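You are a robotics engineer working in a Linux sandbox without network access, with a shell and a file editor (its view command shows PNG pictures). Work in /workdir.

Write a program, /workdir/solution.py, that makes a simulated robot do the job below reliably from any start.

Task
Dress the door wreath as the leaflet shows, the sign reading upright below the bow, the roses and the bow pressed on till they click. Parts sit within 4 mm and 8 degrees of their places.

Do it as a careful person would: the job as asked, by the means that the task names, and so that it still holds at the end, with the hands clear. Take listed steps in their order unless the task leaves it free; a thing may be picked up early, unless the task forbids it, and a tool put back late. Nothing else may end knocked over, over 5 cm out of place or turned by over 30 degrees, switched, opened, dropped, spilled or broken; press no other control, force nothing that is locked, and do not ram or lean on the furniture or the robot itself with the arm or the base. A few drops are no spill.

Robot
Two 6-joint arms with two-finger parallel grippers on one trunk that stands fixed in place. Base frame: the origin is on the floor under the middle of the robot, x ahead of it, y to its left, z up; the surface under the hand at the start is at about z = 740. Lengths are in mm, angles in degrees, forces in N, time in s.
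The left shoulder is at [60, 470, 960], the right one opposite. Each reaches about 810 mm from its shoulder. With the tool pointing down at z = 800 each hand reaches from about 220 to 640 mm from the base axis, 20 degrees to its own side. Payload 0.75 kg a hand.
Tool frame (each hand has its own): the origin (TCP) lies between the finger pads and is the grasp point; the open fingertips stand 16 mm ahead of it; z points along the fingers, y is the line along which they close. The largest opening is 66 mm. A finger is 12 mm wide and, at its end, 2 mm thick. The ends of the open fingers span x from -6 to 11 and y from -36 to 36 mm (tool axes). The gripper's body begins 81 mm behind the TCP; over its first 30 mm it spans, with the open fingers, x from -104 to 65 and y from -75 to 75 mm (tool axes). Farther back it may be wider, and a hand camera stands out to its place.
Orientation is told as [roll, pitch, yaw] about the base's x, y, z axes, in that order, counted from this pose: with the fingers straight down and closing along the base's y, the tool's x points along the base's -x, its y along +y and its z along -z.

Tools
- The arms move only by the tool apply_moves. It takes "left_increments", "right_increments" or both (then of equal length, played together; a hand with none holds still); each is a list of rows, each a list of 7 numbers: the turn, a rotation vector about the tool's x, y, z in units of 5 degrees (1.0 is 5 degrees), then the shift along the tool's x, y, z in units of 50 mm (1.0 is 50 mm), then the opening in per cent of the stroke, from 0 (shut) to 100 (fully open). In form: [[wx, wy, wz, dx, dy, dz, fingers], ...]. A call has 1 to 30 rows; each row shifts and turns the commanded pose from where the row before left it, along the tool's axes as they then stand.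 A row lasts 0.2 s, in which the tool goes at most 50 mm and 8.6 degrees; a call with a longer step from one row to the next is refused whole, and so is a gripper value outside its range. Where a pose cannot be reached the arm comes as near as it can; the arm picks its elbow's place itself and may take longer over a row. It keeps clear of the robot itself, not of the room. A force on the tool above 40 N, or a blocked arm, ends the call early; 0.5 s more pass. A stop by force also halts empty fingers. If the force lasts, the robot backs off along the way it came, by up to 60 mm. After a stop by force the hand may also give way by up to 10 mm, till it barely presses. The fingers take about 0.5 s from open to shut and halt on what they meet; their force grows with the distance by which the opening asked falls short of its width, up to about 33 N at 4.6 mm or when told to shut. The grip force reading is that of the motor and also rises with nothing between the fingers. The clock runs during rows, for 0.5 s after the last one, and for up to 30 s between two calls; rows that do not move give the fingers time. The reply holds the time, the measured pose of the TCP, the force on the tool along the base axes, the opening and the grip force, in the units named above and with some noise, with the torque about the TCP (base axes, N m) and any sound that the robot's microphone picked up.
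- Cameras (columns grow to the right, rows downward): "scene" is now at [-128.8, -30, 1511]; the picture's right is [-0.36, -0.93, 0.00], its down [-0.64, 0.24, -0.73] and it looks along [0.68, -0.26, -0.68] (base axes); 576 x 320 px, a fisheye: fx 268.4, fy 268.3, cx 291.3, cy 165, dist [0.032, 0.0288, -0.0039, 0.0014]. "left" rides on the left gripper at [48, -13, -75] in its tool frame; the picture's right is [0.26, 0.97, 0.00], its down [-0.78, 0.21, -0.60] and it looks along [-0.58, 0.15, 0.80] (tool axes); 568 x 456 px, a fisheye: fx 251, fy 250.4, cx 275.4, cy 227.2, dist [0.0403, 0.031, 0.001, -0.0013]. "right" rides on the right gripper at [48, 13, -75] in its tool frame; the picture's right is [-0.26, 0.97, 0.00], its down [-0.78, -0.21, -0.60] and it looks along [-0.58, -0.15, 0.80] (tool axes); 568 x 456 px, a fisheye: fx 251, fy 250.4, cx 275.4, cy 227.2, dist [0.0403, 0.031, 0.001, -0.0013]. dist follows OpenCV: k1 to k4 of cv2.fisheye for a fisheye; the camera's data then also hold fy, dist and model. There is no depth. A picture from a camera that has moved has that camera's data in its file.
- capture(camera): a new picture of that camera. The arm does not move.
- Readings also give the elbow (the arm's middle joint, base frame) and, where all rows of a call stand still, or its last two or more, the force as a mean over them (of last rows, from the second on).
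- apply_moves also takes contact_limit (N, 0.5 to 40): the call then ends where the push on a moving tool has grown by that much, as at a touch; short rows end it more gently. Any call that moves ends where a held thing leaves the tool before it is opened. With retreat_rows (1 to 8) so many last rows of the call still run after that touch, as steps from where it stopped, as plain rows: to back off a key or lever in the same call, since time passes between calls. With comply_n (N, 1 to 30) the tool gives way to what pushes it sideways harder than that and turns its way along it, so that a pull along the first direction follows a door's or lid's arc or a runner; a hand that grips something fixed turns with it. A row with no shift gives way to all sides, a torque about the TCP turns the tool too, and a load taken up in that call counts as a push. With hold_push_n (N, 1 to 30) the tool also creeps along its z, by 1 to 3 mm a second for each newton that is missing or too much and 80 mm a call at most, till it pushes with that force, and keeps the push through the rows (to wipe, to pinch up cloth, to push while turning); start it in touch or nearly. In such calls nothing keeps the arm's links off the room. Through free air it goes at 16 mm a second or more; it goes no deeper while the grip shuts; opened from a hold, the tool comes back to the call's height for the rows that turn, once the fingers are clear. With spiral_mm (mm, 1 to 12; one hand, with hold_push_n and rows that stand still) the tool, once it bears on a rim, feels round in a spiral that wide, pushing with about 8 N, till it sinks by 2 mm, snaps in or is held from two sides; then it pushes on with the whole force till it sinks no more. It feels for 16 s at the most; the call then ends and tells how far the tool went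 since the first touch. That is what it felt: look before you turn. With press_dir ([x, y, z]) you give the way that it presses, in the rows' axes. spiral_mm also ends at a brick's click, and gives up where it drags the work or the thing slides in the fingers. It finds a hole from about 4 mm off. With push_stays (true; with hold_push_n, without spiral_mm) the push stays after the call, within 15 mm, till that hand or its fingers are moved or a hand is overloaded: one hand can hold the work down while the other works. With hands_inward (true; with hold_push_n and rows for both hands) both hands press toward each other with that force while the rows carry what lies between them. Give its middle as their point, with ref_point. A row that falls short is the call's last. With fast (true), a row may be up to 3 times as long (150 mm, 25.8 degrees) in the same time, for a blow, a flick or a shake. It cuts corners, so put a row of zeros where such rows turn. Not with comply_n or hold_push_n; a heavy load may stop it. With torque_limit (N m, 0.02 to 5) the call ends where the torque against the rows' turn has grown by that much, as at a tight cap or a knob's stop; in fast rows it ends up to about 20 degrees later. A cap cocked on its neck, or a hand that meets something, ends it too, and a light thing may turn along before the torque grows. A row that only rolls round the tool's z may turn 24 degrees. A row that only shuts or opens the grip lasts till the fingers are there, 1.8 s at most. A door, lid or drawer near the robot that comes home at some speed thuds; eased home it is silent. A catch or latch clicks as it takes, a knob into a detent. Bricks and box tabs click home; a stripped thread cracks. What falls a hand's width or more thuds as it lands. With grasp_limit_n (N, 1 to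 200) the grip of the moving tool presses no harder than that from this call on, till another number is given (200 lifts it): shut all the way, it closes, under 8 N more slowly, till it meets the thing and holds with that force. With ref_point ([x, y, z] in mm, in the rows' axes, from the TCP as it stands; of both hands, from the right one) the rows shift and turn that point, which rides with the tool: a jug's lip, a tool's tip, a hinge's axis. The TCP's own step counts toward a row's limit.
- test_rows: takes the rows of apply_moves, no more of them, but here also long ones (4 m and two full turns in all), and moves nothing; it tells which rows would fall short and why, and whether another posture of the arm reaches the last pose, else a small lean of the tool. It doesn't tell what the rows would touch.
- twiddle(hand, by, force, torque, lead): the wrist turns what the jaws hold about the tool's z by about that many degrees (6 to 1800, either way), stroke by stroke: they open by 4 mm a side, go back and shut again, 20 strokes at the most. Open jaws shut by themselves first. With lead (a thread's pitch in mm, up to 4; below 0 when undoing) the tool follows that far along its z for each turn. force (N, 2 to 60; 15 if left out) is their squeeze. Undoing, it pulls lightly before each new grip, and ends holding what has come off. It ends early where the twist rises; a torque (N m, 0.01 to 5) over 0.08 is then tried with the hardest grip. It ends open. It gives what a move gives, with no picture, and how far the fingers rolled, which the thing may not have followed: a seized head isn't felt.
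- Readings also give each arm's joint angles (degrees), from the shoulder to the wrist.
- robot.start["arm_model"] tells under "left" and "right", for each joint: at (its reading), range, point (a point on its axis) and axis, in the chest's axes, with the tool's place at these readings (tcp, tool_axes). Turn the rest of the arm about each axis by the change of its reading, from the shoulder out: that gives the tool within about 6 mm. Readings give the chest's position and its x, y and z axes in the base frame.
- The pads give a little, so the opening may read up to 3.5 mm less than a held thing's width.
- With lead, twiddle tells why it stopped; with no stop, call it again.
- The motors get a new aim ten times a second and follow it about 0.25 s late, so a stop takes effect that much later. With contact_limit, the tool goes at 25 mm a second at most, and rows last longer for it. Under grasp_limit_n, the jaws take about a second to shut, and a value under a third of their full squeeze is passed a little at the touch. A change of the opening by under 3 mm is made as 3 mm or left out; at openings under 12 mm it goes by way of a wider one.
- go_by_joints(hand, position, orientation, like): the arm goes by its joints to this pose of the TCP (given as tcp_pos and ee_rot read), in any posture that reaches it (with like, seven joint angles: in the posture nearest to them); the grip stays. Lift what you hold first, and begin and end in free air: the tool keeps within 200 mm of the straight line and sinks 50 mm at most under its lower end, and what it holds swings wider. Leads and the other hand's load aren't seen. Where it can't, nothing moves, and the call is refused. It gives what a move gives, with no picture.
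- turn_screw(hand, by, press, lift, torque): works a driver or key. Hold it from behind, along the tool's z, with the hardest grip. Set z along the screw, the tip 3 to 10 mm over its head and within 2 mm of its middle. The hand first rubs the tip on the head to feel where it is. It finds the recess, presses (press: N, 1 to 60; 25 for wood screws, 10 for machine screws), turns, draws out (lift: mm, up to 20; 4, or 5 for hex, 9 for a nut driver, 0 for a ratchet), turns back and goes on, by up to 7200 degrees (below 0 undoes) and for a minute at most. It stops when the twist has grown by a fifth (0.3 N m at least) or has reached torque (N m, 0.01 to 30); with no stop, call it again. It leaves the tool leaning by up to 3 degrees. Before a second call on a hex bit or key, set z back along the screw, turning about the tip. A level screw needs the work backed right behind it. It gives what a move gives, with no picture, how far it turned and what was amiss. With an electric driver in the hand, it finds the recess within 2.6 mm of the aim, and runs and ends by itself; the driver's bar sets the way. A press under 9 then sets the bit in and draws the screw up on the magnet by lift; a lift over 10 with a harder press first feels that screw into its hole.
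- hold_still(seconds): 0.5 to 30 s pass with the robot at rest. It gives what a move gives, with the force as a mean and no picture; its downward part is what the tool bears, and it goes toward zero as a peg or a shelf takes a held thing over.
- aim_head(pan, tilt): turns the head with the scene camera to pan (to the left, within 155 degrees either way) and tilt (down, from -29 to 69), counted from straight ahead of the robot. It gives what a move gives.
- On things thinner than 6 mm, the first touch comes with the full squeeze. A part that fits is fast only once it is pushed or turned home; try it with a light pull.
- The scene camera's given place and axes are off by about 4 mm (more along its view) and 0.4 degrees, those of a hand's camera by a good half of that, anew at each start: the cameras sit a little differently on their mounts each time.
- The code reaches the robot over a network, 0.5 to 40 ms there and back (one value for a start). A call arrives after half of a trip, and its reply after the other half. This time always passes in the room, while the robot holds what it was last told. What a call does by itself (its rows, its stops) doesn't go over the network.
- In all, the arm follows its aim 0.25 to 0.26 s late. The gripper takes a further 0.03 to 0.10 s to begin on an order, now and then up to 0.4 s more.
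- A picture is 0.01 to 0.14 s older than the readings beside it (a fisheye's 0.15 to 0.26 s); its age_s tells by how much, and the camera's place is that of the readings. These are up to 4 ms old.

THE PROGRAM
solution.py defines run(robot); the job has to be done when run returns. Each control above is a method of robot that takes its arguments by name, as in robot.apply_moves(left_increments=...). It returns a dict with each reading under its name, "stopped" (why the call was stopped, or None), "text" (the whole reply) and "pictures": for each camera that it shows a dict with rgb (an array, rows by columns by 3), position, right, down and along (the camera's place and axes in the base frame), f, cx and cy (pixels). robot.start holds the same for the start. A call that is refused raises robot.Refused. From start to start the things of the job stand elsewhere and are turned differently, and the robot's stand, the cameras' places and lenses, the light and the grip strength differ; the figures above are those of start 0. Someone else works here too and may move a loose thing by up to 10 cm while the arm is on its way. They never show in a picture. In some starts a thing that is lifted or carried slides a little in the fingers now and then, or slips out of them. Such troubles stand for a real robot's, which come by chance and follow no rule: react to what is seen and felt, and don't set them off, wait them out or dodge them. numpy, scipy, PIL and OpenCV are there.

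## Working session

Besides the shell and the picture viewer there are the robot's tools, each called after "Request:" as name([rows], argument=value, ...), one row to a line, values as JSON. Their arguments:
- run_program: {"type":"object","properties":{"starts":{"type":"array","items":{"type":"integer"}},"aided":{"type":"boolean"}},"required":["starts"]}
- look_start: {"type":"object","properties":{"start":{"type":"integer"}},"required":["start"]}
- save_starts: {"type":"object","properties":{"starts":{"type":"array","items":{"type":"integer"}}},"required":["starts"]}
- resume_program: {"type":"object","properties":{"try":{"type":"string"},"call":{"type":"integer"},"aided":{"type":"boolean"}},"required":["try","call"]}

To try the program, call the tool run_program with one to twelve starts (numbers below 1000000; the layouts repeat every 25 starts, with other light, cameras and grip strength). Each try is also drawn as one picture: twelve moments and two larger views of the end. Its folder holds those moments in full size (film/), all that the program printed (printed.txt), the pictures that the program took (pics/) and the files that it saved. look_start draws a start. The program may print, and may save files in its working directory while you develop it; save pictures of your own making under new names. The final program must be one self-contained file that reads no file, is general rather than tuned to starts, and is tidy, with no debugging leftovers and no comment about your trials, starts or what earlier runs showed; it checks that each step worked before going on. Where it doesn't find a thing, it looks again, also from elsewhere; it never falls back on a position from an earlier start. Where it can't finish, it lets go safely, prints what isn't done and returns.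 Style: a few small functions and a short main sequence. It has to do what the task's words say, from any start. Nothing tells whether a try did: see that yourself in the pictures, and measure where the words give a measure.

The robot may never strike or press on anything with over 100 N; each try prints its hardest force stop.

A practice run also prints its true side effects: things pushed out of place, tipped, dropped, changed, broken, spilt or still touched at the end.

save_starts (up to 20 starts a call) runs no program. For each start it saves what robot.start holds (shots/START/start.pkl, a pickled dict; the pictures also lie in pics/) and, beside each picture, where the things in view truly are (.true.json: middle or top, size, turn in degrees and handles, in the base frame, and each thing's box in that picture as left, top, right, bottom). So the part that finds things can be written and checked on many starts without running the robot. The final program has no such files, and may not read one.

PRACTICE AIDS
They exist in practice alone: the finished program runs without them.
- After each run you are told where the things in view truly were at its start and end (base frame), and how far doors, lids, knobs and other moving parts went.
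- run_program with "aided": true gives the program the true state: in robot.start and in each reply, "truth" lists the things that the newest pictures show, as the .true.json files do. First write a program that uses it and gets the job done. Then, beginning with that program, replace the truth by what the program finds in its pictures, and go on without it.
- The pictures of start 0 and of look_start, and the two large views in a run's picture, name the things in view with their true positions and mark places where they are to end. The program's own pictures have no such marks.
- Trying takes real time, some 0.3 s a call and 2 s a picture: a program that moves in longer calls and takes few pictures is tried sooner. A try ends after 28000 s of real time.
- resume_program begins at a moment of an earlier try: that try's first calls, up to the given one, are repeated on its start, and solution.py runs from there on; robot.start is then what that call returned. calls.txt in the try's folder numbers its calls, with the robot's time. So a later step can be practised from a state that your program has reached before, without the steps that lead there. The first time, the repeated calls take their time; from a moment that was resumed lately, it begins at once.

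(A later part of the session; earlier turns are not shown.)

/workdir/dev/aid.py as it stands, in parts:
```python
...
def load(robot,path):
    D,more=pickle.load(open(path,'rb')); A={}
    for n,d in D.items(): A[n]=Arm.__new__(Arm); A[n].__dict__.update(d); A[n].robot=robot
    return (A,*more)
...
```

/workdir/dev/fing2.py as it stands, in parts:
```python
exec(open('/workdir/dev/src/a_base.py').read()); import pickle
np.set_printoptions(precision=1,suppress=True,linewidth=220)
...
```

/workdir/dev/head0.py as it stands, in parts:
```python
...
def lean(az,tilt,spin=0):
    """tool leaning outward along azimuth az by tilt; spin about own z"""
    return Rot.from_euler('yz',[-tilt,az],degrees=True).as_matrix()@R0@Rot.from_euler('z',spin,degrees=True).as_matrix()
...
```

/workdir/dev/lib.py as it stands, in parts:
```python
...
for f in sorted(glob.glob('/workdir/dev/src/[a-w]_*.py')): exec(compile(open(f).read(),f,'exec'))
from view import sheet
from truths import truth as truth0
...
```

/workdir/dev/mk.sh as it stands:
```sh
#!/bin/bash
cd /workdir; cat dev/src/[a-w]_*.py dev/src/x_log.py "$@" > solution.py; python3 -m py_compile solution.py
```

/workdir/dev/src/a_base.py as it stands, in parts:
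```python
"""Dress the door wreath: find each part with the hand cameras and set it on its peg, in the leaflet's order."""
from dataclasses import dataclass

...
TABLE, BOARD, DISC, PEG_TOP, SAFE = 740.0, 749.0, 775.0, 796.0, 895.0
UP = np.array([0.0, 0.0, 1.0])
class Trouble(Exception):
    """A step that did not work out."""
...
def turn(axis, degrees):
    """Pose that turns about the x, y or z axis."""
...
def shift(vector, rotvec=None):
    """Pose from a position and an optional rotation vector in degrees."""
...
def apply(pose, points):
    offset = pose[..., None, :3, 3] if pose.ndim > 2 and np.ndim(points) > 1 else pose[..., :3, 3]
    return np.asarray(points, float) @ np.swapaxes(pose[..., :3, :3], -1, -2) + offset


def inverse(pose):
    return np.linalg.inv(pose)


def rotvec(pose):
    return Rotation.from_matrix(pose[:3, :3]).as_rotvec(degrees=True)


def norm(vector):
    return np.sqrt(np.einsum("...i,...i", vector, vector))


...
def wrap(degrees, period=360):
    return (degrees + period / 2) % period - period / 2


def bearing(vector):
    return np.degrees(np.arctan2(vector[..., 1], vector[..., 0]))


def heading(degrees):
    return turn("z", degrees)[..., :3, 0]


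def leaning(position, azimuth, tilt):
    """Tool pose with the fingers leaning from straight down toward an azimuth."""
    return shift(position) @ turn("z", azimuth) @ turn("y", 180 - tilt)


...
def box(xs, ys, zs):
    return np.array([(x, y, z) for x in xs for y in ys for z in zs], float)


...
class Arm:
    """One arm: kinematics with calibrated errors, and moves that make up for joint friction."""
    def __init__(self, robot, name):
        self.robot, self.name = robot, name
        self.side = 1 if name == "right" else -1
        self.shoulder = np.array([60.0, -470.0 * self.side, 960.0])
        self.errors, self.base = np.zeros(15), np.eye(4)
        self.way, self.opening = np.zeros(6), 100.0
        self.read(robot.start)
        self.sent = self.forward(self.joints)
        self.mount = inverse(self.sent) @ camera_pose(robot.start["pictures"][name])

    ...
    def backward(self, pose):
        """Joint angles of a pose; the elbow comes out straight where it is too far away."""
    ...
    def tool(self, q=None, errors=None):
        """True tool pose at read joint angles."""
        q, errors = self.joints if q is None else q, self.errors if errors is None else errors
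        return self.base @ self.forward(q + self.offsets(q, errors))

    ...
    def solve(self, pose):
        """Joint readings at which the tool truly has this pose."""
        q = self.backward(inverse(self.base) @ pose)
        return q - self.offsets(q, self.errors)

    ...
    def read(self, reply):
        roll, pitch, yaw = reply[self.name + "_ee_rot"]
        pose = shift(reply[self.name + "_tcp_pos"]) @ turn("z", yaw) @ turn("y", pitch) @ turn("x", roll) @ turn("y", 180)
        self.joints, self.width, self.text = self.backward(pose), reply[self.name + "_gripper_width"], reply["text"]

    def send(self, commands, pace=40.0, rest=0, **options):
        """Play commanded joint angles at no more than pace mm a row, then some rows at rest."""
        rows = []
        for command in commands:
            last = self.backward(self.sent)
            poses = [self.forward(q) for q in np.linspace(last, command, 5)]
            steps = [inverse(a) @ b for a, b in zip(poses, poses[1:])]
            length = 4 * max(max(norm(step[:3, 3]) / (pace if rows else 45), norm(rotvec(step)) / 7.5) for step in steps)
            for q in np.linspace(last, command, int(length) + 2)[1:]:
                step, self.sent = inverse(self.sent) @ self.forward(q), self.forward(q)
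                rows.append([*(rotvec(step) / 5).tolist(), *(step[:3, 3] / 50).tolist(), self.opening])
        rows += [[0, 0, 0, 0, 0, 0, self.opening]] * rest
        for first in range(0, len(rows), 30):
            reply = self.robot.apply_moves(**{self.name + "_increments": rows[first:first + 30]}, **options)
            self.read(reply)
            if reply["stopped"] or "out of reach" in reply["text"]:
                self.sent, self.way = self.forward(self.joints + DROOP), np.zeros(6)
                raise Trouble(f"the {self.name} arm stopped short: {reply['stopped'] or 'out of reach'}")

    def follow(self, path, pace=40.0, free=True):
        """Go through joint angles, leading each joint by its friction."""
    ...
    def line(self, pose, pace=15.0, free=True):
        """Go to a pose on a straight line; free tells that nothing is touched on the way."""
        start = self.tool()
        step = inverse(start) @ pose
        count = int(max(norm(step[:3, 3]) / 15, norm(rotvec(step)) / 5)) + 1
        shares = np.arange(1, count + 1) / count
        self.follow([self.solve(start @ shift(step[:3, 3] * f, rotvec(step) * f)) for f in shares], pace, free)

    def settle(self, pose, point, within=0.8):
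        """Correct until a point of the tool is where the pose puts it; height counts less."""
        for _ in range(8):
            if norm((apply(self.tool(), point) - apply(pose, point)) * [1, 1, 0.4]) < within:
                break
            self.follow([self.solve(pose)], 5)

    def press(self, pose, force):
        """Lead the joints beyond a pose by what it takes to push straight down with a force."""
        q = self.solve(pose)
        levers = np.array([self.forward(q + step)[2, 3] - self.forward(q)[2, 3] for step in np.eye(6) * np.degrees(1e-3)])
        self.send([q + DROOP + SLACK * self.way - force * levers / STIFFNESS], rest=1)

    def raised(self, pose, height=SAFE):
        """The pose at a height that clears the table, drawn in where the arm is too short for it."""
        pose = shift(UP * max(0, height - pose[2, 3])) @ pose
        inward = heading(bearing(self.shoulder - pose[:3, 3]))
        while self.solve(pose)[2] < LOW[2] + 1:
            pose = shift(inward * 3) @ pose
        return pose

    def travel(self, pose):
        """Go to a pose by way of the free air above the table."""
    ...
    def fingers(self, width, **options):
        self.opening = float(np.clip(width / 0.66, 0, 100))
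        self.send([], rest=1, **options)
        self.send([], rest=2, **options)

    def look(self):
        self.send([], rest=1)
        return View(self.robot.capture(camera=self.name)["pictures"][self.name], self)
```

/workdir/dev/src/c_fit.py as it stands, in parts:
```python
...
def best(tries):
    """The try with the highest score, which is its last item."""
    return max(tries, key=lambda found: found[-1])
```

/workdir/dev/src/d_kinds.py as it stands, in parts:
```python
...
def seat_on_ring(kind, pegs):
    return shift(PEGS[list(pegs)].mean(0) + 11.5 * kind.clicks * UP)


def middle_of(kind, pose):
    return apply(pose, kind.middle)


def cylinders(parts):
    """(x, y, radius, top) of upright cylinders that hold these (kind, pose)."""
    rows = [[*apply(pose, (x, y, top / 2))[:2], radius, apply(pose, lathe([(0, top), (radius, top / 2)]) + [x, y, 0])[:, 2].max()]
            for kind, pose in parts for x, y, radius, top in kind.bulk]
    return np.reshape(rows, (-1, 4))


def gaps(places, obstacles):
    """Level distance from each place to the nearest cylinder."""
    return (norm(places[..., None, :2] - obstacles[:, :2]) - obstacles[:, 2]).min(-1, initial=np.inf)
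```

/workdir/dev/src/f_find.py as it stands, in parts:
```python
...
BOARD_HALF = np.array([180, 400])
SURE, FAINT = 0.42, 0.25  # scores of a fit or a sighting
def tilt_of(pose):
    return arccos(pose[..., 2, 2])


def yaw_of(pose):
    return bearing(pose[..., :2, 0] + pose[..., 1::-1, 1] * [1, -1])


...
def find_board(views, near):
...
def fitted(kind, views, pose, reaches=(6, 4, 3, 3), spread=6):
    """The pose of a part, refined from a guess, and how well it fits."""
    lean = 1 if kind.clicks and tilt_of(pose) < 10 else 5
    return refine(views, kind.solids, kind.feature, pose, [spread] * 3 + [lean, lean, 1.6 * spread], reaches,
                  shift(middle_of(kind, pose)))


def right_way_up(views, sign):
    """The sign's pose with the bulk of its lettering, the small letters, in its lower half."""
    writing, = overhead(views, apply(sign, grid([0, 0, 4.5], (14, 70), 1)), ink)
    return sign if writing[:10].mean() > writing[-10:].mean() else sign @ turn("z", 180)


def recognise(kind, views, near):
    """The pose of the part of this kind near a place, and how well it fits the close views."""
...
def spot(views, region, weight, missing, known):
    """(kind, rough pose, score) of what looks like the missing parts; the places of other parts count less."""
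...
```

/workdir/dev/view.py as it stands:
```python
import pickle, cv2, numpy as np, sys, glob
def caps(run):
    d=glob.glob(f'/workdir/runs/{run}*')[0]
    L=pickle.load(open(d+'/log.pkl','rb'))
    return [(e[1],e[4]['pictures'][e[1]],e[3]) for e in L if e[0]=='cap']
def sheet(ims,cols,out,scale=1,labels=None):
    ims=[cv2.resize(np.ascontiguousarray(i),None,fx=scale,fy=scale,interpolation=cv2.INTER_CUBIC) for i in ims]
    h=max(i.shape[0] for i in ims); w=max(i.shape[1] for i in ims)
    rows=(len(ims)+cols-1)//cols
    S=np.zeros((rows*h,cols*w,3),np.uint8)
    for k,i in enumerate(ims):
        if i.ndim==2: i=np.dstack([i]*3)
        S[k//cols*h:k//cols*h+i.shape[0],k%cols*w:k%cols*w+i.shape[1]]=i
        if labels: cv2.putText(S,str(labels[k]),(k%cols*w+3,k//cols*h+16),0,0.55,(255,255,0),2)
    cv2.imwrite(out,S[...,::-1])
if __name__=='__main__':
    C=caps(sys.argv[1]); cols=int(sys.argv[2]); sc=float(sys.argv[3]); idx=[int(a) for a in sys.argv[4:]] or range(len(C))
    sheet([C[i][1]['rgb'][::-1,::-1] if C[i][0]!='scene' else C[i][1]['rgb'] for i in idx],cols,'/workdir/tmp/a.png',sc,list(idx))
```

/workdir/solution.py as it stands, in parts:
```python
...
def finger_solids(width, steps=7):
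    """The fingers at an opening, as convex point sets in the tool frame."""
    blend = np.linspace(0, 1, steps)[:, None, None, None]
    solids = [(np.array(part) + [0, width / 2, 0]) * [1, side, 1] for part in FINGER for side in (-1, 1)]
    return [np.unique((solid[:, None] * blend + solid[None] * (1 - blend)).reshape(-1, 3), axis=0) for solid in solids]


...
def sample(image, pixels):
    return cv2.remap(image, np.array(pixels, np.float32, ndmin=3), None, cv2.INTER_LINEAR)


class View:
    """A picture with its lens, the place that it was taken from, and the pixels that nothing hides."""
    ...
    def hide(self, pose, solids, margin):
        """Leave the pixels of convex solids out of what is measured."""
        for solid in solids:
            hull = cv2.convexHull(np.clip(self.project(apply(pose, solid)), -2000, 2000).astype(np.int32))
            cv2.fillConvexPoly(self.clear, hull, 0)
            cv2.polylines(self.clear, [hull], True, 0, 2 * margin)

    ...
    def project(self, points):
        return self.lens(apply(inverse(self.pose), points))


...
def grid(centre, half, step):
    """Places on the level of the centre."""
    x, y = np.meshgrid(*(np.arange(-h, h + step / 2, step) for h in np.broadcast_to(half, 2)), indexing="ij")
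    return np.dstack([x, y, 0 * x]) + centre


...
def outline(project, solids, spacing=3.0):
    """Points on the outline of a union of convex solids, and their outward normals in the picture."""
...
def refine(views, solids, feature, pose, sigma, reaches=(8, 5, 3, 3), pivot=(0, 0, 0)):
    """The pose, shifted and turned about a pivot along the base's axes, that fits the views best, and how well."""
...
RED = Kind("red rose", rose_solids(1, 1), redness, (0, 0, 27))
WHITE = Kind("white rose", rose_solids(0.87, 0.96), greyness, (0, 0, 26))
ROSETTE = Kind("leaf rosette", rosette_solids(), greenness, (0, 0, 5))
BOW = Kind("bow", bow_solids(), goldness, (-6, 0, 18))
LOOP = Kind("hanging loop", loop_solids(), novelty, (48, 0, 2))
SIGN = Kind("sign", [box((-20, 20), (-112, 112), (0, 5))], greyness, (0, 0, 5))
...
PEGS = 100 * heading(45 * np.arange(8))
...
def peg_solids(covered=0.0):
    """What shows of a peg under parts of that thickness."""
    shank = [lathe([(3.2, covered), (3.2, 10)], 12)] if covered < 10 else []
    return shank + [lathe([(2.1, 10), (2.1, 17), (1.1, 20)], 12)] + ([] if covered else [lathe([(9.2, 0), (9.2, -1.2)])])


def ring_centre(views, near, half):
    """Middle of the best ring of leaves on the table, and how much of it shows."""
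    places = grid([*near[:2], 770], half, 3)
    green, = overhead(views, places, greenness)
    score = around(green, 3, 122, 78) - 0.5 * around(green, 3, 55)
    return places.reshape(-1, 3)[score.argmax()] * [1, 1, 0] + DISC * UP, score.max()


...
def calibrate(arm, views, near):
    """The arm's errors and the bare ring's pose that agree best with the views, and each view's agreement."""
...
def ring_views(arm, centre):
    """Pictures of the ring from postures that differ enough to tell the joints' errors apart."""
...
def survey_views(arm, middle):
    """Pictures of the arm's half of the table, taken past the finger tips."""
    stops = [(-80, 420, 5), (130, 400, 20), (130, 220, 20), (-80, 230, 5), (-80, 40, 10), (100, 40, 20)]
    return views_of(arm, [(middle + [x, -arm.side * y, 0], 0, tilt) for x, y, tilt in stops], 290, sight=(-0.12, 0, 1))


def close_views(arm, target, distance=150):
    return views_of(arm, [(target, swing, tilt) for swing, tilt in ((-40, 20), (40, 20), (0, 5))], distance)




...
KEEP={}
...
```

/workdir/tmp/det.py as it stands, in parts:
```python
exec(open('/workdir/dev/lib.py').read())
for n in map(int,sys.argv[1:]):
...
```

```bash
cd /workdir; python3 - <<'E'
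p='dev/src/a_base.py'; s=open(p).read()
s=s.replace("self.way, self.opening = np.zeros(6), 100.0\n","self.way, self.opening, self.clicked = np.zeros(6), 100.0, False\n        self.load, self.held = None, None  # the kind of part in the fingers and its pose in the tool's frame\n")
s=s.replace('''        self.joints, self.width, self.text = self.backward(pose), reply[self.name + "_gripper_width"], reply["text"]
''','''        self.joints, self.width = self.backward(pose), reply[self.name + "_gripper_width"]
        self.clicked |= "snap" in reply["text"]
''')
s=s.replace('''            reply = self.robot.apply_moves(**{self.name + "_increments": rows[first:first + 30]}, **options)
''','''            reply = self.robot.apply_moves(**{self.name + "_increments": rows[first:first + 30]}, **options)
''')
s=s.replace('''        self.send([], rest=1)
        return View(self.robot.capture(camera=self.name)["pictures"][self.name], self)
''','''        """A picture from the hand's camera; it also tells how a load now lies in the fingers."""
        self.send([], rest=1)
        view = View(self.robot.capture(camera=self.name)["pictures"][self.name], self)
        if self.load:
            self.held = in_hand(view, self.load, self.held)
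            view.hide(view.tool @ self.held, self.load.solids, 4)
        return view
''')
open(p,'w').write(s)
p='dev/src/f_find.py'; s=open(p).read()
s=s.replace('''def right_way_up(''','''def in_hand(view, kind, held):
    """The pose of a held part in the tool's frame; it may have slid or turned between the pads."""
    frame = view.tool @ shift([5, 0, 8])
    roll = 0.7 if kind is SIGN else 3
    tries = []
    for slide, swing in [(0, 0), (-6, 0), (6, 0), (0, -15), (0, 15)]:
        guess = frame @ shift([0, 0, slide], [0, swing, 0]) @ inverse(frame) @ view.tool @ held
        tries.append(refine([view], kind.solids, kind.feature, guess, [2, 0.7, 2, roll, 4, roll], (10, 6, 4, 3), frame))
        if tries[0][1] > SURE:
            break
    pose, score = best([(tries[0][0], tries[0][1] + 0.05)] + tries[1:])
    TRACE("in_hand", kind.name, [round(t[1], 2) for t in tries], (inverse(view.tool) @ pose - held)[:3, 3], rotvec(inverse(view.tool) @ pose @ inverse(held)), draw=([view], kind, pose))
    return inverse(view.tool) @ pose if score > FAINT else held


def right_way_up(''')
open(p,'w').write(s)
E
cat > dev/src/g_plan.py <<'E'
# ---------------------------------------------------------------- planning

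SPINS, TILTS, HOVER = np.arange(0, 360, 6), np.arange(-90, 91, 5), 32
EASY, HARD = 3, 16  # strains up to which a move is easy, and from which it is not tried


def grasps(kind):
    """Tool poses in a part's frame, by the direction and the amount of the hand's lean."""
    deep = 13 * (kind.width > 40)
    points = np.c_[5 + 0.12 * np.clip(TILTS, -45, 45) * (not deep), 0 * TILTS, 16 - deep + 0 * TILTS]
    return leaning((kind.grip + deep) * UP, SPINS[:, None], TILTS) @ shift(-points)


def opening(kind):
    return min(kind.width + 20, 66)


def hand_points(width):
    """Points that outline the fingers, the camera and the gripper's body."""
    rim = [(x, y, z) for x in (-104, -60, -20, 20, 65) for y in range(-75, 76, 25) for z in (-81, -111)
           if abs(y) == 75 or x in (-104, 65) or z == -81]
    return np.concatenate(finger_solids(width, 4)[:2] + [box((24, 34), (-width / 2 - 23, width / 2 + 23), (-54,)), rim])


def floor(board, points):
    return np.where((abs(apply(inverse(board), points)[..., :2]) < BOARD_HALF).all(-1), BOARD, TABLE)


def strain(bench, arm, kind, poses, obstacles):
    """How awkward each tool pose is; infinite where it is out of reach or the hand would hit something."""
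    margin = np.minimum(arm.margin(poses), arm.margin(shift(HOVER * UP) @ poses) + 3)
    cost, near = np.full(margin.shape, np.inf), (margin > 0.5) & (poses[..., 2, 2] < -0.5)
    points, q = apply(poses[near], hand_points(opening(kind))), arm.solve(poses[near])
    gap = np.full(len(points), 30.0)
    for x, y, radius, top in obstacles:
        gap = np.minimum(gap, np.maximum(np.hypot(points[..., 0] - x, points[..., 1] - y) - radius, points[..., 2] - top).min(1))
    low = (points[..., 2] - floor(bench.board, points)).min(1)
    x, y, z = np.moveaxis(apply(inverse(bench.board), points), -1, 0)
    beyond = np.maximum(np.minimum(x - 190 - z / 3, 330 - abs(y)), np.minimum(y - 430, 70 - z)).max(1, initial=0)
    cost[near] = (4 * np.exp(-margin[near] / 8) + 8 * np.exp(-margin[near] / 1.5) + np.exp(-(q[:, 4] - 12) / 12)
                  + (q[:, 3] / 110) ** 2 + (q[:, 5] / 160) ** 2 + np.minimum(beyond / 15, 3)
                  + np.where((gap > -1) & (low > -1), 6 * np.exp(-gap / 4) + 2 * np.exp(-low / 3), np.inf))
    return cost


def table(bench, arm, kind, pose):
    """Strain of every grasp of a part at a pose."""
    cost, allowed = np.full((len(SPINS), len(TILTS)), np.inf), np.isin(SPINS, kind.spins)
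    cost[allowed] = strain(bench, arm, kind, pose @ grasps(kind)[allowed], bench.obstacles(kind, pose))
    return cost + ((TILTS - 30) / 70) ** 2


def onward(bench, arm, kind, goal):
    """Strain of every grasp at a goal, with the part in whichever of its like turns is easiest."""
    cost = table(bench, arm, kind, goal)
    return np.min([np.roll(cost, angle // 6, 0) for angle in range(0, 360, kind.period)], 0)


def plays(bench, kind, pose):
    """(pose, cost) of the ways in which the fingers may come at a part: askew where it gives, higher where it lies flat."""
    pose = shift(UP * max(0, floor(bench.board, pose[:3, 3]) + 1 - apply(pose, kind.grip * UP)[2])) @ pose
    angles = range(-kind.play, kind.play + 1, 10)
    return [(pose @ shift(kind.grip * UP, [0, a, b]) @ shift(-kind.grip * UP), (a * a + b * b) / 150) for a in angles for b in angles]


def best_grasp(bench, kind, pose, goals):
    """(arm, tool pose in the part's frame, grasp, strain) of the easiest way to take a part to one of the (goal, cost)."""
    options = [(None, None, None, np.inf)]
    for arm in bench.arms:
        takings = [(aim, table(bench, arm, kind, aim) + extra) for aim, extra in plays(bench, kind, pose)]
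        if min(cost.min() for _, cost in takings) < HARD:
            bringing = np.min([onward(bench, arm, kind, goal) + extra for goal, extra in goals], 0)
            for aim, cost in takings:
                grasp = grasps(kind).reshape(-1, 4, 4)[(cost + bringing).argmin()]
                options.append((arm, inverse(pose) @ aim @ grasp, grasp, (cost + bringing).min()))
    return min(options, key=lambda option: option[-1])


def best_goal(bench, arm, goals):
    """(index, turn about its axis, strain) of the goal that is easiest for the part as it lies in the fingers."""
    turns = turn("z", np.arange(0, 360, arm.load.period))
    costs = np.array([strain(bench, arm, arm.load, goal @ turns @ inverse(arm.held), bench.obstacles(arm.load, goal)) + extra
                      for goal, extra in goals])
    index, like = np.unravel_index(costs.argmin(), costs.shape)
    return index, turns[like], costs.min()


def resting_places(bench, kind, attitude, near, keep_off=()):
    """Poses on free patches of the board, near a place, for a part in an attitude and turned in various ways."""
    places = apply(bench.board, grid([0, 0, 0], BOARD_HALF - kind.radius // 2 - 20, 10)).reshape(-1, 3)
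    room = gaps(places, np.r_[bench.obstacles(), np.reshape(keep_off, (-1, 4))]) - kind.radius - 25 * (kind is LOOP)
    cost, poses = np.where(room > 8, norm(places - near) - 3 * np.minimum(room, 30), np.inf), []
    lowest = apply(attitude, np.concatenate(kind.solids))[:, 2].min()
    centred = shift(-middle_of(kind, attitude) * [1, 1, 0] - lowest * UP) @ attitude
    for _ in range(5):
        if np.isfinite(cost.min()):
            place = places[cost.argmin()]
            poses += list(shift(place) @ turn("z", np.arange(0, 360 if tilt_of(attitude) > 10 else kind.period, 30)) @ centred)
            cost[norm(places - place) < 70] = np.inf
    return poses


def stopovers(bench, kind, attitude, seat):
    """(resting place, cost of going on from there to a seat)."""
    near = np.array([330, seat[1, 3] / 3, BOARD])
    bringing = [onward(bench, arm, kind, seat) for arm in bench.arms]
    return [(pose, 2 + min(8, *((table(bench, arm, kind, pose) + cost).min() / 2 for arm, cost in zip(bench.arms, bringing))))
            for pose in resting_places(bench, kind, attitude, near)]


E
cat > dev/src/h_bench.py <<'E'
# --------------------------------------------------------------- the work bench

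BOARD_PINS = [(x, y) for x in (-130, -45, 40) for y in (-190, -275, -360)] + [(133, -297)]
BATTENS = [(x, y) for x in range(-140, -89, 10) for y in (205, 325)]


class Bench:
    """What is known of the board, the ring, the parts on it and the loose parts."""

    def __init__(self, robot):
        self.robot, self.arms = robot, [Arm(robot, "right"), Arm(robot, "left")]
        self.board, self.ring, self.placed, self.sightings = None, None, [], []

    def nearest_arm(self, place):
        return min(self.arms, key=lambda arm: norm(arm.shoulder - place))

    def use(self, arm):
        """Send the other arm out of this one's way."""
        for other in self.arms:
            if other is not arm:
                other.home()
        return arm

    def seat(self, kind, pegs):
        return self.ring @ seat_on_ring(kind, pegs)

    def missing(self, kind):
        return len(kind.seats) - sum(other is kind for other, _ in self.placed)

    def on_ring(self):
        return [(kind, self.seat(kind, pegs)) for kind, pegs in self.placed]

    def candidates(self, kind):
        """(rough pose, score) of what looks like a loose part of a kind, the surest first."""
        return sorted(((pose, score) for other, pose, score in self.sightings if other is kind), key=lambda found: -found[1])

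    def loose(self):
        return [(kind, pose) for kind in LEAFLET_ORDER for pose, score in self.candidates(kind)[:self.missing(kind)] if score > SURE]

    def forget(self, kind, pose):
        self.sightings = [seen for seen in self.sightings if not same_part(kind, pose, *seen[:2])]

    def obstacles(self, kind=None, pose=None):
        """Cylinders around all that stands on the table, or around what is near a part."""
        others = [part for part in self.loose() if not same_part(kind, pose, *part)] + self.on_ring()
        fixed = [(self.ring, 100 * heading(np.arange(0, 360, 15)), 22, DISC - 4), (self.ring, PEGS, 3, PEG_TOP),
                 (self.board, np.array(BOARD_PINS + BATTENS) @ np.eye(2, 3), 3, BOARD + 8)]
        rows = np.concatenate([cylinders(others)] + [[[x, y, radius, top] for x, y, _ in apply(frame, points)]
                                                     for frame, points, radius, top in fixed])
        return rows if pose is None else rows[norm(rows[:, :2] - pose[:2, 3]) < 200]

    def plausibility(self, kind, places):
        """Less than one on the ring and beyond the board's left, near and far edges, where other things are."""
        x, y, _ = np.moveaxis(apply(inverse(self.board), places), -1, 0)
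        on_ring = abs(norm((places - self.ring[:3, 3])[..., :2]) - 100) < 45
        return np.where(on_ring & (kind is ROSETTE), 0.3, np.where(on_ring | (x > 190) & (y > -230) | (y > 420) | (x < -190), 0.5, 1))

    def note(self, arm, views):
        """Take in what an arm's survey shows."""
        self.follow_ring(views)
        region = grid(self.board[:3, 3] + [30, -270 * arm.side, 0], (300, 380))
        found = spot(views, region, self.plausibility, {kind: self.missing(kind) for kind in LEAFLET_ORDER}, self.on_ring())
        self.sightings = found + [(kind, pose, score) for kind, pose, score in self.sightings
                                  if arm.side * (pose[1, 3] - self.board[1, 3]) > 40
                                  and not any(same_part(kind, pose, *seen[:2]) for seen in found)]
        TRACE("note", arm.name, [(k.name[:3], *middle_of(k, p)[:2].round().astype(int).tolist(), round(float(s), 2)) for k, p, s in found if s > SURE])

    def survey(self, arm, attempt=0):
        middle = self.board[:3, 3] + 10 * UP + 40 * min(attempt, 1) * heading(140 * attempt)
        self.note(arm, survey_views(self.use(arm), middle))

    def bare_pegs(self):
        covers = {peg: max(top for *_, top in kind.bulk) for kind, pegs in self.placed for peg in pegs}
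        return [solid + PEGS[peg] for peg in range(8) if covers.get(peg, 0) < 20 for solid in peg_solids(covers.get(peg, 0))]

    def follow_ring(self, views):
        """Fit the ring's pose to the views; search for it where it is not at its last place."""
        marks = self.bare_pegs() + [apply(seat_on_ring(kind, pegs), solid) for kind, pegs in self.placed
                                    if kind in (SIGN, RED, WHITE) for solid in kind.solids]

        def tried(place, yaw):
            guess = shift([*place[:2], DISC]) @ turn("z", yaw)
            return refine(views, marks, trimming, guess, [5, 5, 1, 0.3, 0.3, 3], (12, 8, 5, 3, 3))

        pose, score = tried(self.ring[:3, 3], yaw_of(self.ring))
        if score < SURE:
            place = ring_centre(views, self.ring[:3, 3], 150)[0]
            turns = range(-36, 37, 6) if self.missing(SIGN) == 0 else range(-20, 21, 5)
            pose, score = best([(pose, score + 0.05)] + [tried(place, yaw_of(self.ring) + angle) for angle in turns])
        TRACE("ring", round(score, 2), pose[:3, 3], round(yaw_of(pose), 1), (pose - self.ring)[:3, 3], ring=pose, draw=(views[-1:], marks, pose))
        if score < FAINT:
            raise Trouble("the ring is not in sight")
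        self.ring = pose

    def inspect(self, kind, guess, arm=None):
        """The pose of a part as close views show it near a guess, or None."""
        near = middle_of(kind, guess)
        arm = self.use(arm or self.nearest_arm(near))
        views = close_views(arm, near, 200 if kind is SIGN else 150)
        pose, score = recognise(kind, views, near)
        TRACE("inspect", kind.name, round(score, 2), pose[:3, 3], round(tilt_of(pose)), round(yaw_of(pose)), draw=(views, kind, pose), part=(kind, pose))
        self.forget(kind, guess)
        if score > 0.3:
            self.forget(kind, pose)
            self.sightings.append((kind, pose, 1))
            return pose


def same_part(kind, pose, other, other_pose):
    return kind is other and norm((middle_of(kind, pose) - middle_of(kind, other_pose))[:2]) < kind.radius + 10


def scene_ring(robot):
    """The ring's middle as the head's camera shows it."""
    for pan, tilt in ((0, 48), (25, 40), (-25, 40)):
        robot.aim_head(pan=pan, tilt=tilt)
        robot.hold_still(seconds=0.5)
        centre, score = ring_centre([View(robot.capture(camera="scene")["pictures"]["scene"])], (490, 0), (250, 350))
        TRACE("scene", centre, score)
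        if score > 0.08:
            return centre
    raise Trouble("the ring is not in sight")


def get_bearings(bench):
    """Calibrate both arms on the ring, bring them into one frame, and survey the table."""
    for arm in bench.arms:
        arm.home()
    rings, centre = {}, scene_ring(bench.robot)
    for attempt in range(8):
        arm = next((arm for arm in bench.arms if arm not in rings), None)
        if arm:
            views = ring_views(arm, centre)
            arm.home()
            errors, ring, scores = calibrate(arm, views, centre)
            before, centre = centre, scene_ring(bench.robot)
            TRACE("calibrate", arm.name, errors, np.round(scores, 2), ring[:3, 3])
            if norm(centre - before) > 8:
                rings = {}
            elif min(scores) > 0.3 - 0.07 * attempt:
                arm.errors, rings[arm] = errors, ring
    if len(rings) < 2:
        raise Trouble("the arms could not be calibrated on the ring")
    right, left = bench.arms
    bench.ring = rings[right]
    left.base = bench.ring @ turn("z", 45 * np.rint((yaw_of(rings[left]) - yaw_of(bench.ring)) / 45)) @ inverse(rings[left])
    views = {arm: survey_views(bench.use(arm), centre - 15 * UP) for arm in bench.arms}
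    bench.board = find_board(views[right] + views[left], centre)
    TRACE("board", bench.board[:3, 3], yaw_of(bench.board))
    for arm in bench.arms:
        bench.note(arm, views[arm])


E
cat > dev/src/i_moves.py <<'E'
# ---------------------------------------------------------------- handling

GRIP_FORCE = 20
SEARCH = [(0, 0), (0, 0), (3, 0), (-3, 0), (0, 3), (0, -3), (5.5, 0), (-5.5, 0)]  # mm along and across the line of sight


def lifted(pose, height):
    return shift(height * UP) @ pose


def grab(arm, kind, tool):
    """Come down from above a tool pose and close the fingers on a part."""
    tips = (5, 0, 16)
    arm.settle(lifted(tool, HOVER), tips, 1.5)
    arm.line(tool, 10, free=False)
    arm.settle(tool, tips, 1.2)
    arm.fingers(0, grasp_limit_n=GRIP_FORCE)
    TRACE("grab", kind.name, arm.width, apply(arm.tool(), tips) - apply(tool, tips), arm.joints)
    if abs(arm.width - kind.width) > 3 + kind.width / 10:
        raise Trouble(f"the fingers did not close on the {kind.name} as they should")


def release(arm, kind):
    """Open the fingers and rise clear of what they held."""
    arm.fingers(min(arm.width + 8, 66))
    arm.load = None
    arm.fingers(opening(kind))
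    arm.line(arm.raised(arm.tool(), arm.tool()[2, 3] + HOVER), 10)


def pick(bench, arm, kind, pose, reach, grasp):
    """Take a loose part; reach is the tool's pose in the part's frame, grasp what it is once the part has straightened."""
    bench.use(arm).fingers(opening(kind))
    arm.travel(lifted(pose @ reach, HOVER))
    view = arm.look()
    seen, score = refine([view], kind.solids, kind.feature, pose, [2, 2, 1, 1, 1, 2], (12, 8, 5, 3), shift(middle_of(kind, pose)))
    TRACE("last look", kind.name, round(score, 2), (seen - pose)[:3, 3], draw=([view], kind, seen), part=(kind, seen))
    if score < FAINT:
        raise Trouble(f"the {kind.name} is no longer where it was")
    grab(arm, kind, seen @ reach)
    bench.forget(kind, pose)
    held = inverse(grasp if kind.play else inverse(seen) @ arm.tool())
    arm.load, arm.held = kind, shift([0, -apply(held, kind.grip * UP + 13 * UP * (kind.width > 40))[1], 0]) @ held
    arm.line(arm.raised(arm.tool(), arm.tool()[2, 3] + HOVER), 10, free=False)
    arm.look()


def steer(arm, goal, within=0.8):
    """Bring the held part to a pose through free air."""
    arm.line(goal @ inverse(arm.held), 10)
    arm.settle(goal @ inverse(arm.held), arm.held[:3, 3], within)


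def sink(arm, goal):
    """Lower the held part toward a pose; how far it stays above it."""
    arm.line(goal @ inverse(arm.held), 5, free=False)
    return (arm.tool() @ arm.held - goal)[2, 3]


def set_down(bench, arm, goal):
    kind = arm.load
    arm.travel(lifted(goal, HOVER) @ inverse(arm.held))
    arm.look()
    steer(arm, lifted(goal, 8), 1.5)
    for depth in (1, 3):
        if sink(arm, lifted(goal, -depth)) < 1.5:
            TRACE("set down", depth, (arm.tool() @ arm.held - goal)[:3, 3])
    release(arm, kind)
    bench.sightings.append((kind, goal, 1))


def aim(bench, arm, pegs, like, views):
    """The seat's pose as the newest views show its pegs."""
    views.append(arm.look())
    seat = bench.seat(arm.load, pegs)
    bench.ring, score = refine(views[-2:], bench.bare_pegs(), whiteness, bench.ring, [2, 2, 1, 0.3, 0.3, 1], (8, 5, 3, 3), shift(seat[:3, 3]))
    TRACE("aim", round(score, 2), (bench.seat(arm.load, pegs) - seat)[:3, 3], draw=(views[-1:], bench.bare_pegs(), bench.ring), ring=bench.ring, part=(arm.load, arm.tool() @ arm.held))
    if score < 0.15:
        bench.follow_ring(views[-1:])
    return bench.seat(arm.load, pegs) @ like


def press_home(arm, seat):
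    """Press harder and harder till the part clicks."""
    for force in (10, 14, 18, 22, 26):
        if not arm.clicked:
            arm.press(seat @ inverse(arm.held), force)
            TRACE("press", force, arm.clicked, (arm.tool() @ arm.held - seat)[:3, 3])
    arm.follow([arm.joints], free=False)
    return arm.clicked


def thread(bench, arm, pegs, like):
    """Lower the held part onto its pegs, feeling round where it lands on their tips; tells whether it went home."""
    kind, arm.clicked = arm.load, False
    clearance = PEG_TOP - DISC - 11.5 * kind.clicks
    arm.travel(arm.raised(bench.seat(kind, pegs) @ like @ inverse(arm.held)))
    views = [arm.look()]
    bench.follow_ring(views)
    for along, across in SEARCH:
        steer(arm, lifted(bench.seat(kind, pegs) @ like, clearance + 9), 2)
        seat = aim(bench, arm, pegs, like, views)
        sight = bearing(seat[:3, 3] - views[-1].pose[:3, 3])
        seat = shift(along * heading(sight) + across * heading(sight + 90)) @ seat
        steer(arm, lifted(seat, clearance + 5))
        TRACE("hover", (arm.tool() @ arm.held - seat)[:3, 3], arm.joints, look=arm, pegs=pegs)
        lag = sink(arm, lifted(seat, clearance - 9.5))
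        TRACE("sink", lag)
        if lag < 5.5:
            home = press_home(arm, seat) if kind.clicks else sink(arm, lifted(seat, -0.5)) < 4
            TRACE("home", home, (arm.tool() @ arm.held - seat)[:3, 3])
            if home:
                return True
        arm.line(lifted(arm.tool(), (seat - arm.tool() @ arm.held)[2, 3] + clearance + 9), 5, free=False)
    return False


def let_go(bench):
    """Set down what a hand still holds, on a free patch if it can, and open the fingers."""
    for arm in bench.arms:
        try:
            if arm.load and arm.width > arm.load.width / 2:
                arm.line(arm.raised(arm.tool()), 15, free=False)
                attitude = arm.tool() @ arm.held
                goals = [(pose, extra) for rest, extra in ((np.eye(4), 0), (attitude, 5))
                         for pose in resting_places(bench, arm.load, rest, arm.shoulder * [6, 0.5, 0.8])]
                index, like, _ = best_goal(bench, arm, goals)
                set_down(bench, arm, goals[index][0] @ like)
        except Trouble:
            pass
        arm.load = None
        arm.fingers(min(arm.width + 20, 66))
        arm.travel(arm.raised(arm.tool()))


def carry(bench, kind, pose, goals_by_preference):
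    """Pick a part up for the first list of (goal, cost) that it can be brought to; the arm and that list."""
    goals = []
    for more in goals_by_preference:
        goals = goals + more
        arm, reach, grasp, cost = best_grasp(bench, kind, pose, goals) if goals else (None, None, None, np.inf)
        TRACE("plan", kind.name, len(goals), arm and arm.name, round(cost, 1))
        if cost < HARD:
            pick(bench, arm, kind, pose, reach, grasp)
            return arm, goals
    raise Trouble(f"the {kind.name} is out of reach")


def move_aside(bench, kind, guess, keep_off):
    pose = bench.inspect(kind, guess)
    if pose is not None:
        near = bench.nearest_arm(pose[:3, 3]).shoulder * [7, 0.5, 0.8]
        arm, goals = carry(bench, kind, pose, ([(goal, 0) for goal in resting_places(bench, kind, attitude, near, keep_off)]
                                               for attitude in (np.eye(4), pose)))
        index, like, _ = best_goal(bench, arm, goals)
        set_down(bench, arm, goals[index][0] @ like)


def pull(bench, peg, step):
    """Slide the ring by one of its pegs, or by the rose on it."""
    rose = [(kind, seat_on_ring(kind, pegs)) for kind, pegs in bench.placed if kind.clicks and peg in pegs]
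    kind, local = rose[0] if rose else (PEG, shift(PEGS[peg]))
    handle, moved = bench.ring @ local, copy(bench)
    moved.ring = shift(step) @ bench.ring
    arm, cost = min(((arm, table(bench, arm, kind, handle) + table(moved, arm, kind, shift(step) @ handle)) for arm in bench.arms),
                    key=lambda option: option[1].min())
    TRACE("pull", peg, step, arm.name, cost.min())
    if cost.min() > HARD:
        raise Trouble("the ring is out of reach")
    grasp = local @ grasps(kind).reshape(-1, 4, 4)[cost.argmin()]
    bench.use(arm).fingers(opening(kind))
    arm.travel(arm.raised(bench.ring @ grasp))
    bench.follow_ring([arm.look()])
    arm.line(lifted(bench.ring @ grasp, HOVER))
    grab(arm, kind, bench.ring @ grasp)
    arm.line(shift(step) @ arm.tool(), 6, free=False)
    bench.ring = shift(step) @ bench.ring
    release(arm, kind)
    bench.follow_ring(close_views(arm, bench.ring[:3, 3], 230))


def draw_ring(bench, toward, reluctance=40):
    """Slide the ring over the free middle of the board toward a place; loose parts in its way are moved first."""
    for _ in range(3):
        legs, centre = [], bench.ring[:3, 3]
        for peg in range(2, 7):
            for length in range(15, 140, 5):
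                step = length * heading(yaw_of(bench.ring) + 45 * peg)
                sweep = np.array([[*(centre + share * step)[:2], 126, DISC] for share in (0.4, 0.7, 1)])
                x, y, _ = apply(inverse(bench.board), centre + step)
                blockers = [part for part in bench.loose() if (gaps(cylinders([part]), sweep) < cylinders([part])[:, 2]).any()]
                gain = norm(centre[:2] - toward) - norm((centre + step)[:2] - toward)
                legs += [(peg, step, sweep, blockers, gain - reluctance * len(blockers))] * bool(x > -75 and abs(y) < 58)
        peg, step, sweep, blockers, gain = best(legs + [(None, None, None, None, 12)])
        if peg is None:
            return
        for kind, pose in blockers:
            move_aside(bench, kind, pose, sweep + [0, 0, 20, 0])
        pull(bench, peg, step)


E
cat > dev/src/j_main.py <<'E'
# ------------------------------------------------------------------ the job

def find(bench, kind, attempt):
    """The pose of a loose part of a kind; both hands look, and from other places, where the first look fails."""
    likely = [bench.nearest_arm(pose[:3, 3]) for pose, score in bench.candidates(kind)[:1] if score > SURE]
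    for again, arms in enumerate((likely, bench.arms, bench.arms)):
        for arm in arms:
            bench.survey(arm, attempt + again)
        sure = [pose for other, pose in bench.loose() if other is kind]
        sure.sort(key=lambda pose: norm(pose[:3, 3] - bench.ring[:3, 3]))
        first = attempt % max(len(sure), 1)
        for guess in sure[first:] + sure[:first] + [pose for pose, _ in bench.candidates(kind)[len(sure):len(sure) + 2 * again]]:
            pose = bench.inspect(kind, guess)
            if pose is not None:
                return pose
    raise Trouble(f"no loose {kind.name} is in sight")


def bring_within_reach(bench, kind, pegs, attempt):
    """Draw the ring toward the arm on the part's side where the seat is a strain for it."""
    for pose, _ in bench.candidates(kind)[:1]:
        arm = bench.nearest_arm(pose[:3, 3])
        costs = {arm: onward(bench, arm, kind, bench.seat(kind, pegs)).min() for arm in bench.arms}
        TRACE("reach", kind.name, pegs, arm.name, list(costs.values()))
        if costs[arm] > EASY:
            draw_ring(bench, np.array([300, -120 * arm.side]), 40 if min(costs.values()) < HARD / 2 else 3)


def check_seat(bench, arm, kind, pegs):
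    """Where the part is seen after it was let go at its seat, and whether that is well within the bounds."""
    views = close_views(arm, bench.seat(kind, pegs)[:3, 3], 200 if kind is SIGN else 150)
    bench.placed.append((kind, pegs))
    try:
        bench.follow_ring(views)
    finally:
        bench.placed.pop()
    seat = bench.seat(kind, pegs)
    pose, score = best(fitted(kind, views, seat @ turn("z", angle), (8, 5, 3, 3), 2.5)
                       for angle in ([0] if kind.period == 6 or kind is SIGN else [0, -12, 12, -24, 24]))
    error = inverse(seat) @ pose
    TRACE("check", kind.name, round(score, 2), error[:3, 3], round(tilt_of(error), 1), round(wrap(yaw_of(error), kind.period), 1), draw=(views, kind, pose), part=(kind, pose), ring=bench.ring)
    if score < FAINT:
        raise Trouble(f"the {kind.name} is not seen at its place")
    return pose, norm(error[:3, 3]) < 3.5 and tilt_of(error) < 7 and abs(wrap(yaw_of(error), kind.period)) < 5


def advance(bench, kind, pegs, pose):
    """Take a part to its seat, or to a resting place from where it can go on; its pose then, and whether it is seated."""
    seat = bench.seat(kind, pegs)
    options = chain([[(seat, 0)]], (stopovers(bench, kind, attitude, seat) for attitude in (np.eye(4), pose)))
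    arm, goals = carry(bench, kind, pose, options)
    index, like, cost = best_goal(bench, arm, goals)
    TRACE("goal", index, round(cost, 1))
    if cost > HARD:
        raise Trouble(f"the {kind.name} lies badly in the fingers")
    if index > 0:
        set_down(bench, arm, goals[index][0] @ like)
        return bench.inspect(kind, goals[index][0] @ like), False
    if not thread(bench, arm, pegs, like):
        raise Trouble(f"the {kind.name} would not go onto its peg")
    release(arm, kind)
    return check_seat(bench, arm, kind, pegs)


def mount(bench, kind, pegs):
    """Fill one seat; tells whether that worked."""
    pose = None
    for attempt in range(10):
        try:
            if pose is None:
                bring_within_reach(bench, kind, pegs, attempt)
                pose = find(bench, kind, attempt)
            pose, seated = advance(bench, kind, pegs, pose)
            if seated:
                bench.placed.append((kind, pegs))
                return True
        except Trouble as trouble:
            TRACE("TROUBLE", trouble)
            pose = None
            let_go(bench)
    return False


def main(robot):
    bench = Bench(robot)
    KEEP["bench"] = bench
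    get_bearings(bench)
    try:
        draw_ring(bench, np.array([330, 0]))
    except Trouble as trouble:
        TRACE("TROUBLE", trouble)
        let_go(bench)
    for kind in LEAFLET_ORDER:
        for pegs in kind.seats:
            if not mount(bench, kind, pegs):
                print("not done:", kind.name, pegs)
                return
    for arm in bench.arms:
        arm.home()
    print("done")
E
sed -i 's/^from dataclasses import dataclass/from copy import copy\nfrom dataclasses import dataclass\nfrom itertools import chain/' dev/src/a_base.py
cat > dev/src/x_log.py <<'E'


# ---- development logging
import pickle, time, traceback, os
LOG=[]; KEEP={}; STATE={'n':0,'truth':[],'img':0,'t0':time.time(),'caps':0}
np.set_printoptions(precision=1,suppress=True,linewidth=250,legacy='1.25') if np.__version__[0]=='2' else np.set_printoptions(precision=1,suppress=True,linewidth=250)
def say(*a): print(f'[{STATE["n"]}]',*a,file=open('notes.txt','a'))
KN={'red rose head':RED,'white rose head':WHITE,'leaf rosette':ROSETTE,'gold bow':BOW,'hanging loop':LOOP,'welcome sign':SIGN}
def tpose(t):
    k=KN[t['name']]; off={BOW:[12,0,0],LOOP:[-31.5,0,0],ROSETTE:[0,4.2,0]}.get(k,[0,0,0]); z=t['foot_top_z'][0]
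    return shift([*t['centre'][:2],z])@turn('z',t['yaw']+90)@shift(off)
def crop(view,c,half,solids=(),n=240):
    eye=view.pose[:3,3]; d=np.asarray(c,float)-eye; D=norm(d); d/=D
    r=np.cross(d,[0,0,1.]); r/=norm(r); u=np.cross(r,d); a=np.linspace(-half,half,n)
    uv=view.project(c+a[None,:,None]*r-a[:,None,None]*u).astype(np.float32)
    im=cv2.remap((np.clip(view.colour,0,1)*255).astype(np.uint8),uv,None,cv2.INTER_CUBIC)
    if len(solids):
        P,N=outline(view.project,solids,4.0); ok=sample(view.clear,view.project(P))[0]>.9; Q=P-eye; Q=Q*(D/np.maximum(Q@d,1e-3))[:,None]
        for x,y in zip((Q@r)[ok],(Q@u)[ok]):
            if abs(x)<half and abs(y)<half: cv2.circle(im,(int(round((x+half)/(2*half)*(n-1))),int(round((half-y)/(2*half)*(n-1)))),1,(0,255,255),-1)
    return im
def TRACE(*a,draw=None,ring=None,part=None,look=None,pegs=None):
  try:
    a=[round(float(x),2) if isinstance(x,(float,np.floating)) else x for x in a]; T=STATE['truth']
    if look is not None and T:
        STATE['spy'].capture(camera=look.name); T=STATE['truth']; R=STATE.get('ring'); b=KEEP['bench']
        if R is not None:
            seat=R@turn('z',45*np.rint((yaw_of(b.ring)-yaw_of(R))/45))@seat_on_ring(look.load,pegs); c=[t for t in T if KN.get(t['name']) is look.load and t['foot_top_z'][0]>790]
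            if c: t=min(c,key=lambda t:norm(tpose(t)[:2,3]-seat[:2,3])); a+=['TRUE',(tpose(t)-seat)[:3,3],'tilt',t['tilt'],'yaw',round(wrap(t['yaw']+90-yaw_of(seat),look.load.period))]
    if ring is not None and STATE.get('ring') is not None: a+=['ringerr',(ring-STATE['ring'])[:2,3],round(wrap(yaw_of(ring)-yaw_of(STATE['ring']),45),1)]
    if part is not None:
        c=[t for t in T if KN.get(t['name']) is part[0]]
        if c: t=min(c,key=lambda t:norm(tpose(t)[:3,3]-part[1][:3,3])); a+=['parterr',(part[1]-tpose(t))[:3,3],'T',t['tilt'],'yaw',round(wrap(yaw_of(part[1])-t['yaw']-90,part[0].period))]
    if draw is not None:
        V,k,P=draw; S=[apply(P,s) for s in getattr(k,'solids',k)]; pts=np.concatenate(S); c=(pts.min(0)+pts.max(0))/2; half=max(50,1.15*norm(pts-c).max())
        os.makedirs('draw',exist_ok=True)
        for v in V[:3]:
            STATE['img']+=1; im=crop(v,c,half,S); cv2.putText(im,f'{STATE["img"]} {a[0]}',(2,12),0,.45,(255,255,0),1); cv2.imwrite(f'draw/{STATE["img"]}.jpg',im[...,::-1])
        a+=[f'#{STATE["img"]}']
    say(*a)
    if a[0]=='TROUBLE': print(STATE['n'],a[1])
  except Exception: say('trace failed',a,traceback.format_exc()[-300:])
class Spy:
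    def __init__(s,robot): s.r=robot; s.start=robot.start; s.Refused=robot.Refused
    def __getattr__(s,name):
        def call(**kw):
            r=getattr(s.r,name)(**kw); STATE['n']+=1
            if name=='capture':
                STATE['caps']+=1; STATE['truth']=r.get('truth',[])
                for t in STATE['truth']:
                    if 'vine' in t['name']: STATE['ring']=shift([*t['centre'][:2],DISC])@turn('z',t['yaw']+90)
            h=[l for l in r['text'].split('\n') if 'heard' in l]
            if h or r['stopped']: say('   >>',h,r['stopped'])
            LOG.append((name,kw,{k:v for k,v in r.items() if k!='pictures'})); return r
        return call
def run(robot):
    spy=STATE['spy']=Spy(robot); t=time.time()
    try: main(spy)
    except Exception: say(traceback.format_exc()); print(traceback.format_exc()[-600:])
    finally:
        say('real time',time.time()-t,'cpu',time.process_time(),'pictures',STATE['caps'])
        pickle.dump(LOG,open('log.pkl','wb'))
E
python3 - <<'E'
p='/workdir/dev/lib.py'; s=open(p).read()
s=s.replace("from view import sheet","TRACE=lambda *a,**k:None\nfrom view import sheet")
open(p,'w').write(s)
E
cat > dev/show.py <<'E'
import sys,cv2,glob,numpy as np
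sys.path.insert(0,'/workdir/dev')
from view import sheet
ims=[]; d=None
for a in sys.argv[1:]:
    if '_' in a: r,s=a.split('_'); d=glob.glob(f'/workdir/runs/{int(r):03d}_start{s}')[0]; continue
    lo,*hi=a.split('-')
    for i in range(int(lo),int((hi or [lo])[0])+1):
        im=cv2.imread(f'{d}/draw/{i}.jpg')
        if im is not None: ims.append(im[...,::-1])
sheet(ims,min(6,len(ims)),'/workdir/tmp/a.png')
E
dev/mk.sh; grep -n "^def main" solution.py; wc -l solution.py; python3 - <<'E'
import pickle
s=pickle.load(open('/workdir/shots/0/start.pkl','rb')); print('snap' in s['text'], len(s['text']))
E
```

```text
1334:def main(robot):
1412 solution.py
False 712
```

Request:
run_program(starts=[7], aided=true)

```text
start 7: the program ran to its end; ended at 3059 s after 2536 calls; force stops 1, the hardest at 43 N; side effects: none; picture: runs/022_start7/film.png
truly, at the start (base frame, mm): vine ring middle [490.0, 30.0, 772.0], turned -90.0 degrees; leaf rosette middle [640.0, 388.0, 754.0], turned 120.0 degrees; leaf rosette middle [638.0, 245.0, 754.0], turned 99.0 degrees; leaf rosette middle [503.0, 362.0, 754.0], turned -40.0 degrees; leaf rosette middle [504.0, 244.0, 754.0], turned -15.0 degrees; welcome sign middle [380.0, 295.0, 761.0], turned -90.0 degrees; hanging loop middle [612.0, -170.0, 754.0], turned -90.0 degrees; red rose head middle [343.0, -170.0, 771.0], turned 90.0 degrees; red rose head middle [402.0, -406.0, 762.0], turned 89.0 degrees; red rose head middle [331.0, -318.0, 771.0], turned 75.0 degrees; red rose head middle [455.0, -228.0, 771.0], turned -13.0 degrees; white rose head middle [548.0, -330.0, 769.0], turned -108.0 degrees; white rose head middle [503.0, -138.0, 769.0], turned 54.0 degrees; white rose head middle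 [447.0, -330.0, 769.0], turned -90.0 degrees; gold bow middle [654.0, -273.0, 763.0], turned -58.0 degrees; wreath board middle [495.0, 30.0, 749.0], turned -90.0 degrees
truly, at the end (base frame, mm): vine ring middle [423.0, -1.0, 772.0], turned -92.0 degrees; leaf rosette middle [352.0, 75.0, 780.0], turned 126.0 degrees; leaf rosette middle [493.0, -71.0, 780.0], turned 51.0 degrees; leaf rosette middle [500.0, 66.0, 780.0], turned -24.0 degrees; leaf rosette middle [353.0, -71.0, 780.0], turned -19.0 degrees; welcome sign middle [423.0, -1.0, 777.0], turned -92.0 degrees; hanging loop middle [555.0, -2.0, 779.0], turned -86.0 degrees; red rose head middle [496.0, 67.0, 808.0], turned 74.0 degrees; red rose head middle [350.0, -69.0, 808.0], turned 116.0 degrees; red rose head middle [491.0, -74.0, 808.0], turned -6.0 degrees; red rose head middle [354.0, 72.0, 808.0], turned -49.0 degrees; white rose head middle [426.0, 99.0, 807.0], turned -26.0 degrees; white rose head middle [419.0, -101.0, 807.0], turned 46.0 degrees; white rose head middle [323.0, 2.0, 807.0], turned 159.0 degrees; gold bow middle [510.0, -5.0, 800.0], turned -87.0 degrees; folded pink t-shirt middle [495.0, 575.0, 771.0], turned -89.0 degrees
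374 the ring is not in sight
835 the hanging loop would not go onto its peg
1522 the right arm stopped short: out of reach
1633 the right arm stopped short: stopped in row 2 (right hand): the force on the tool passed its limit at 43 N (the readings are from after the stop); the commanded pose is now the measured one
1882 the white rose would not go onto its peg
2156 the white rose would not go onto its peg
2431 the bow would not go onto its peg
done
```

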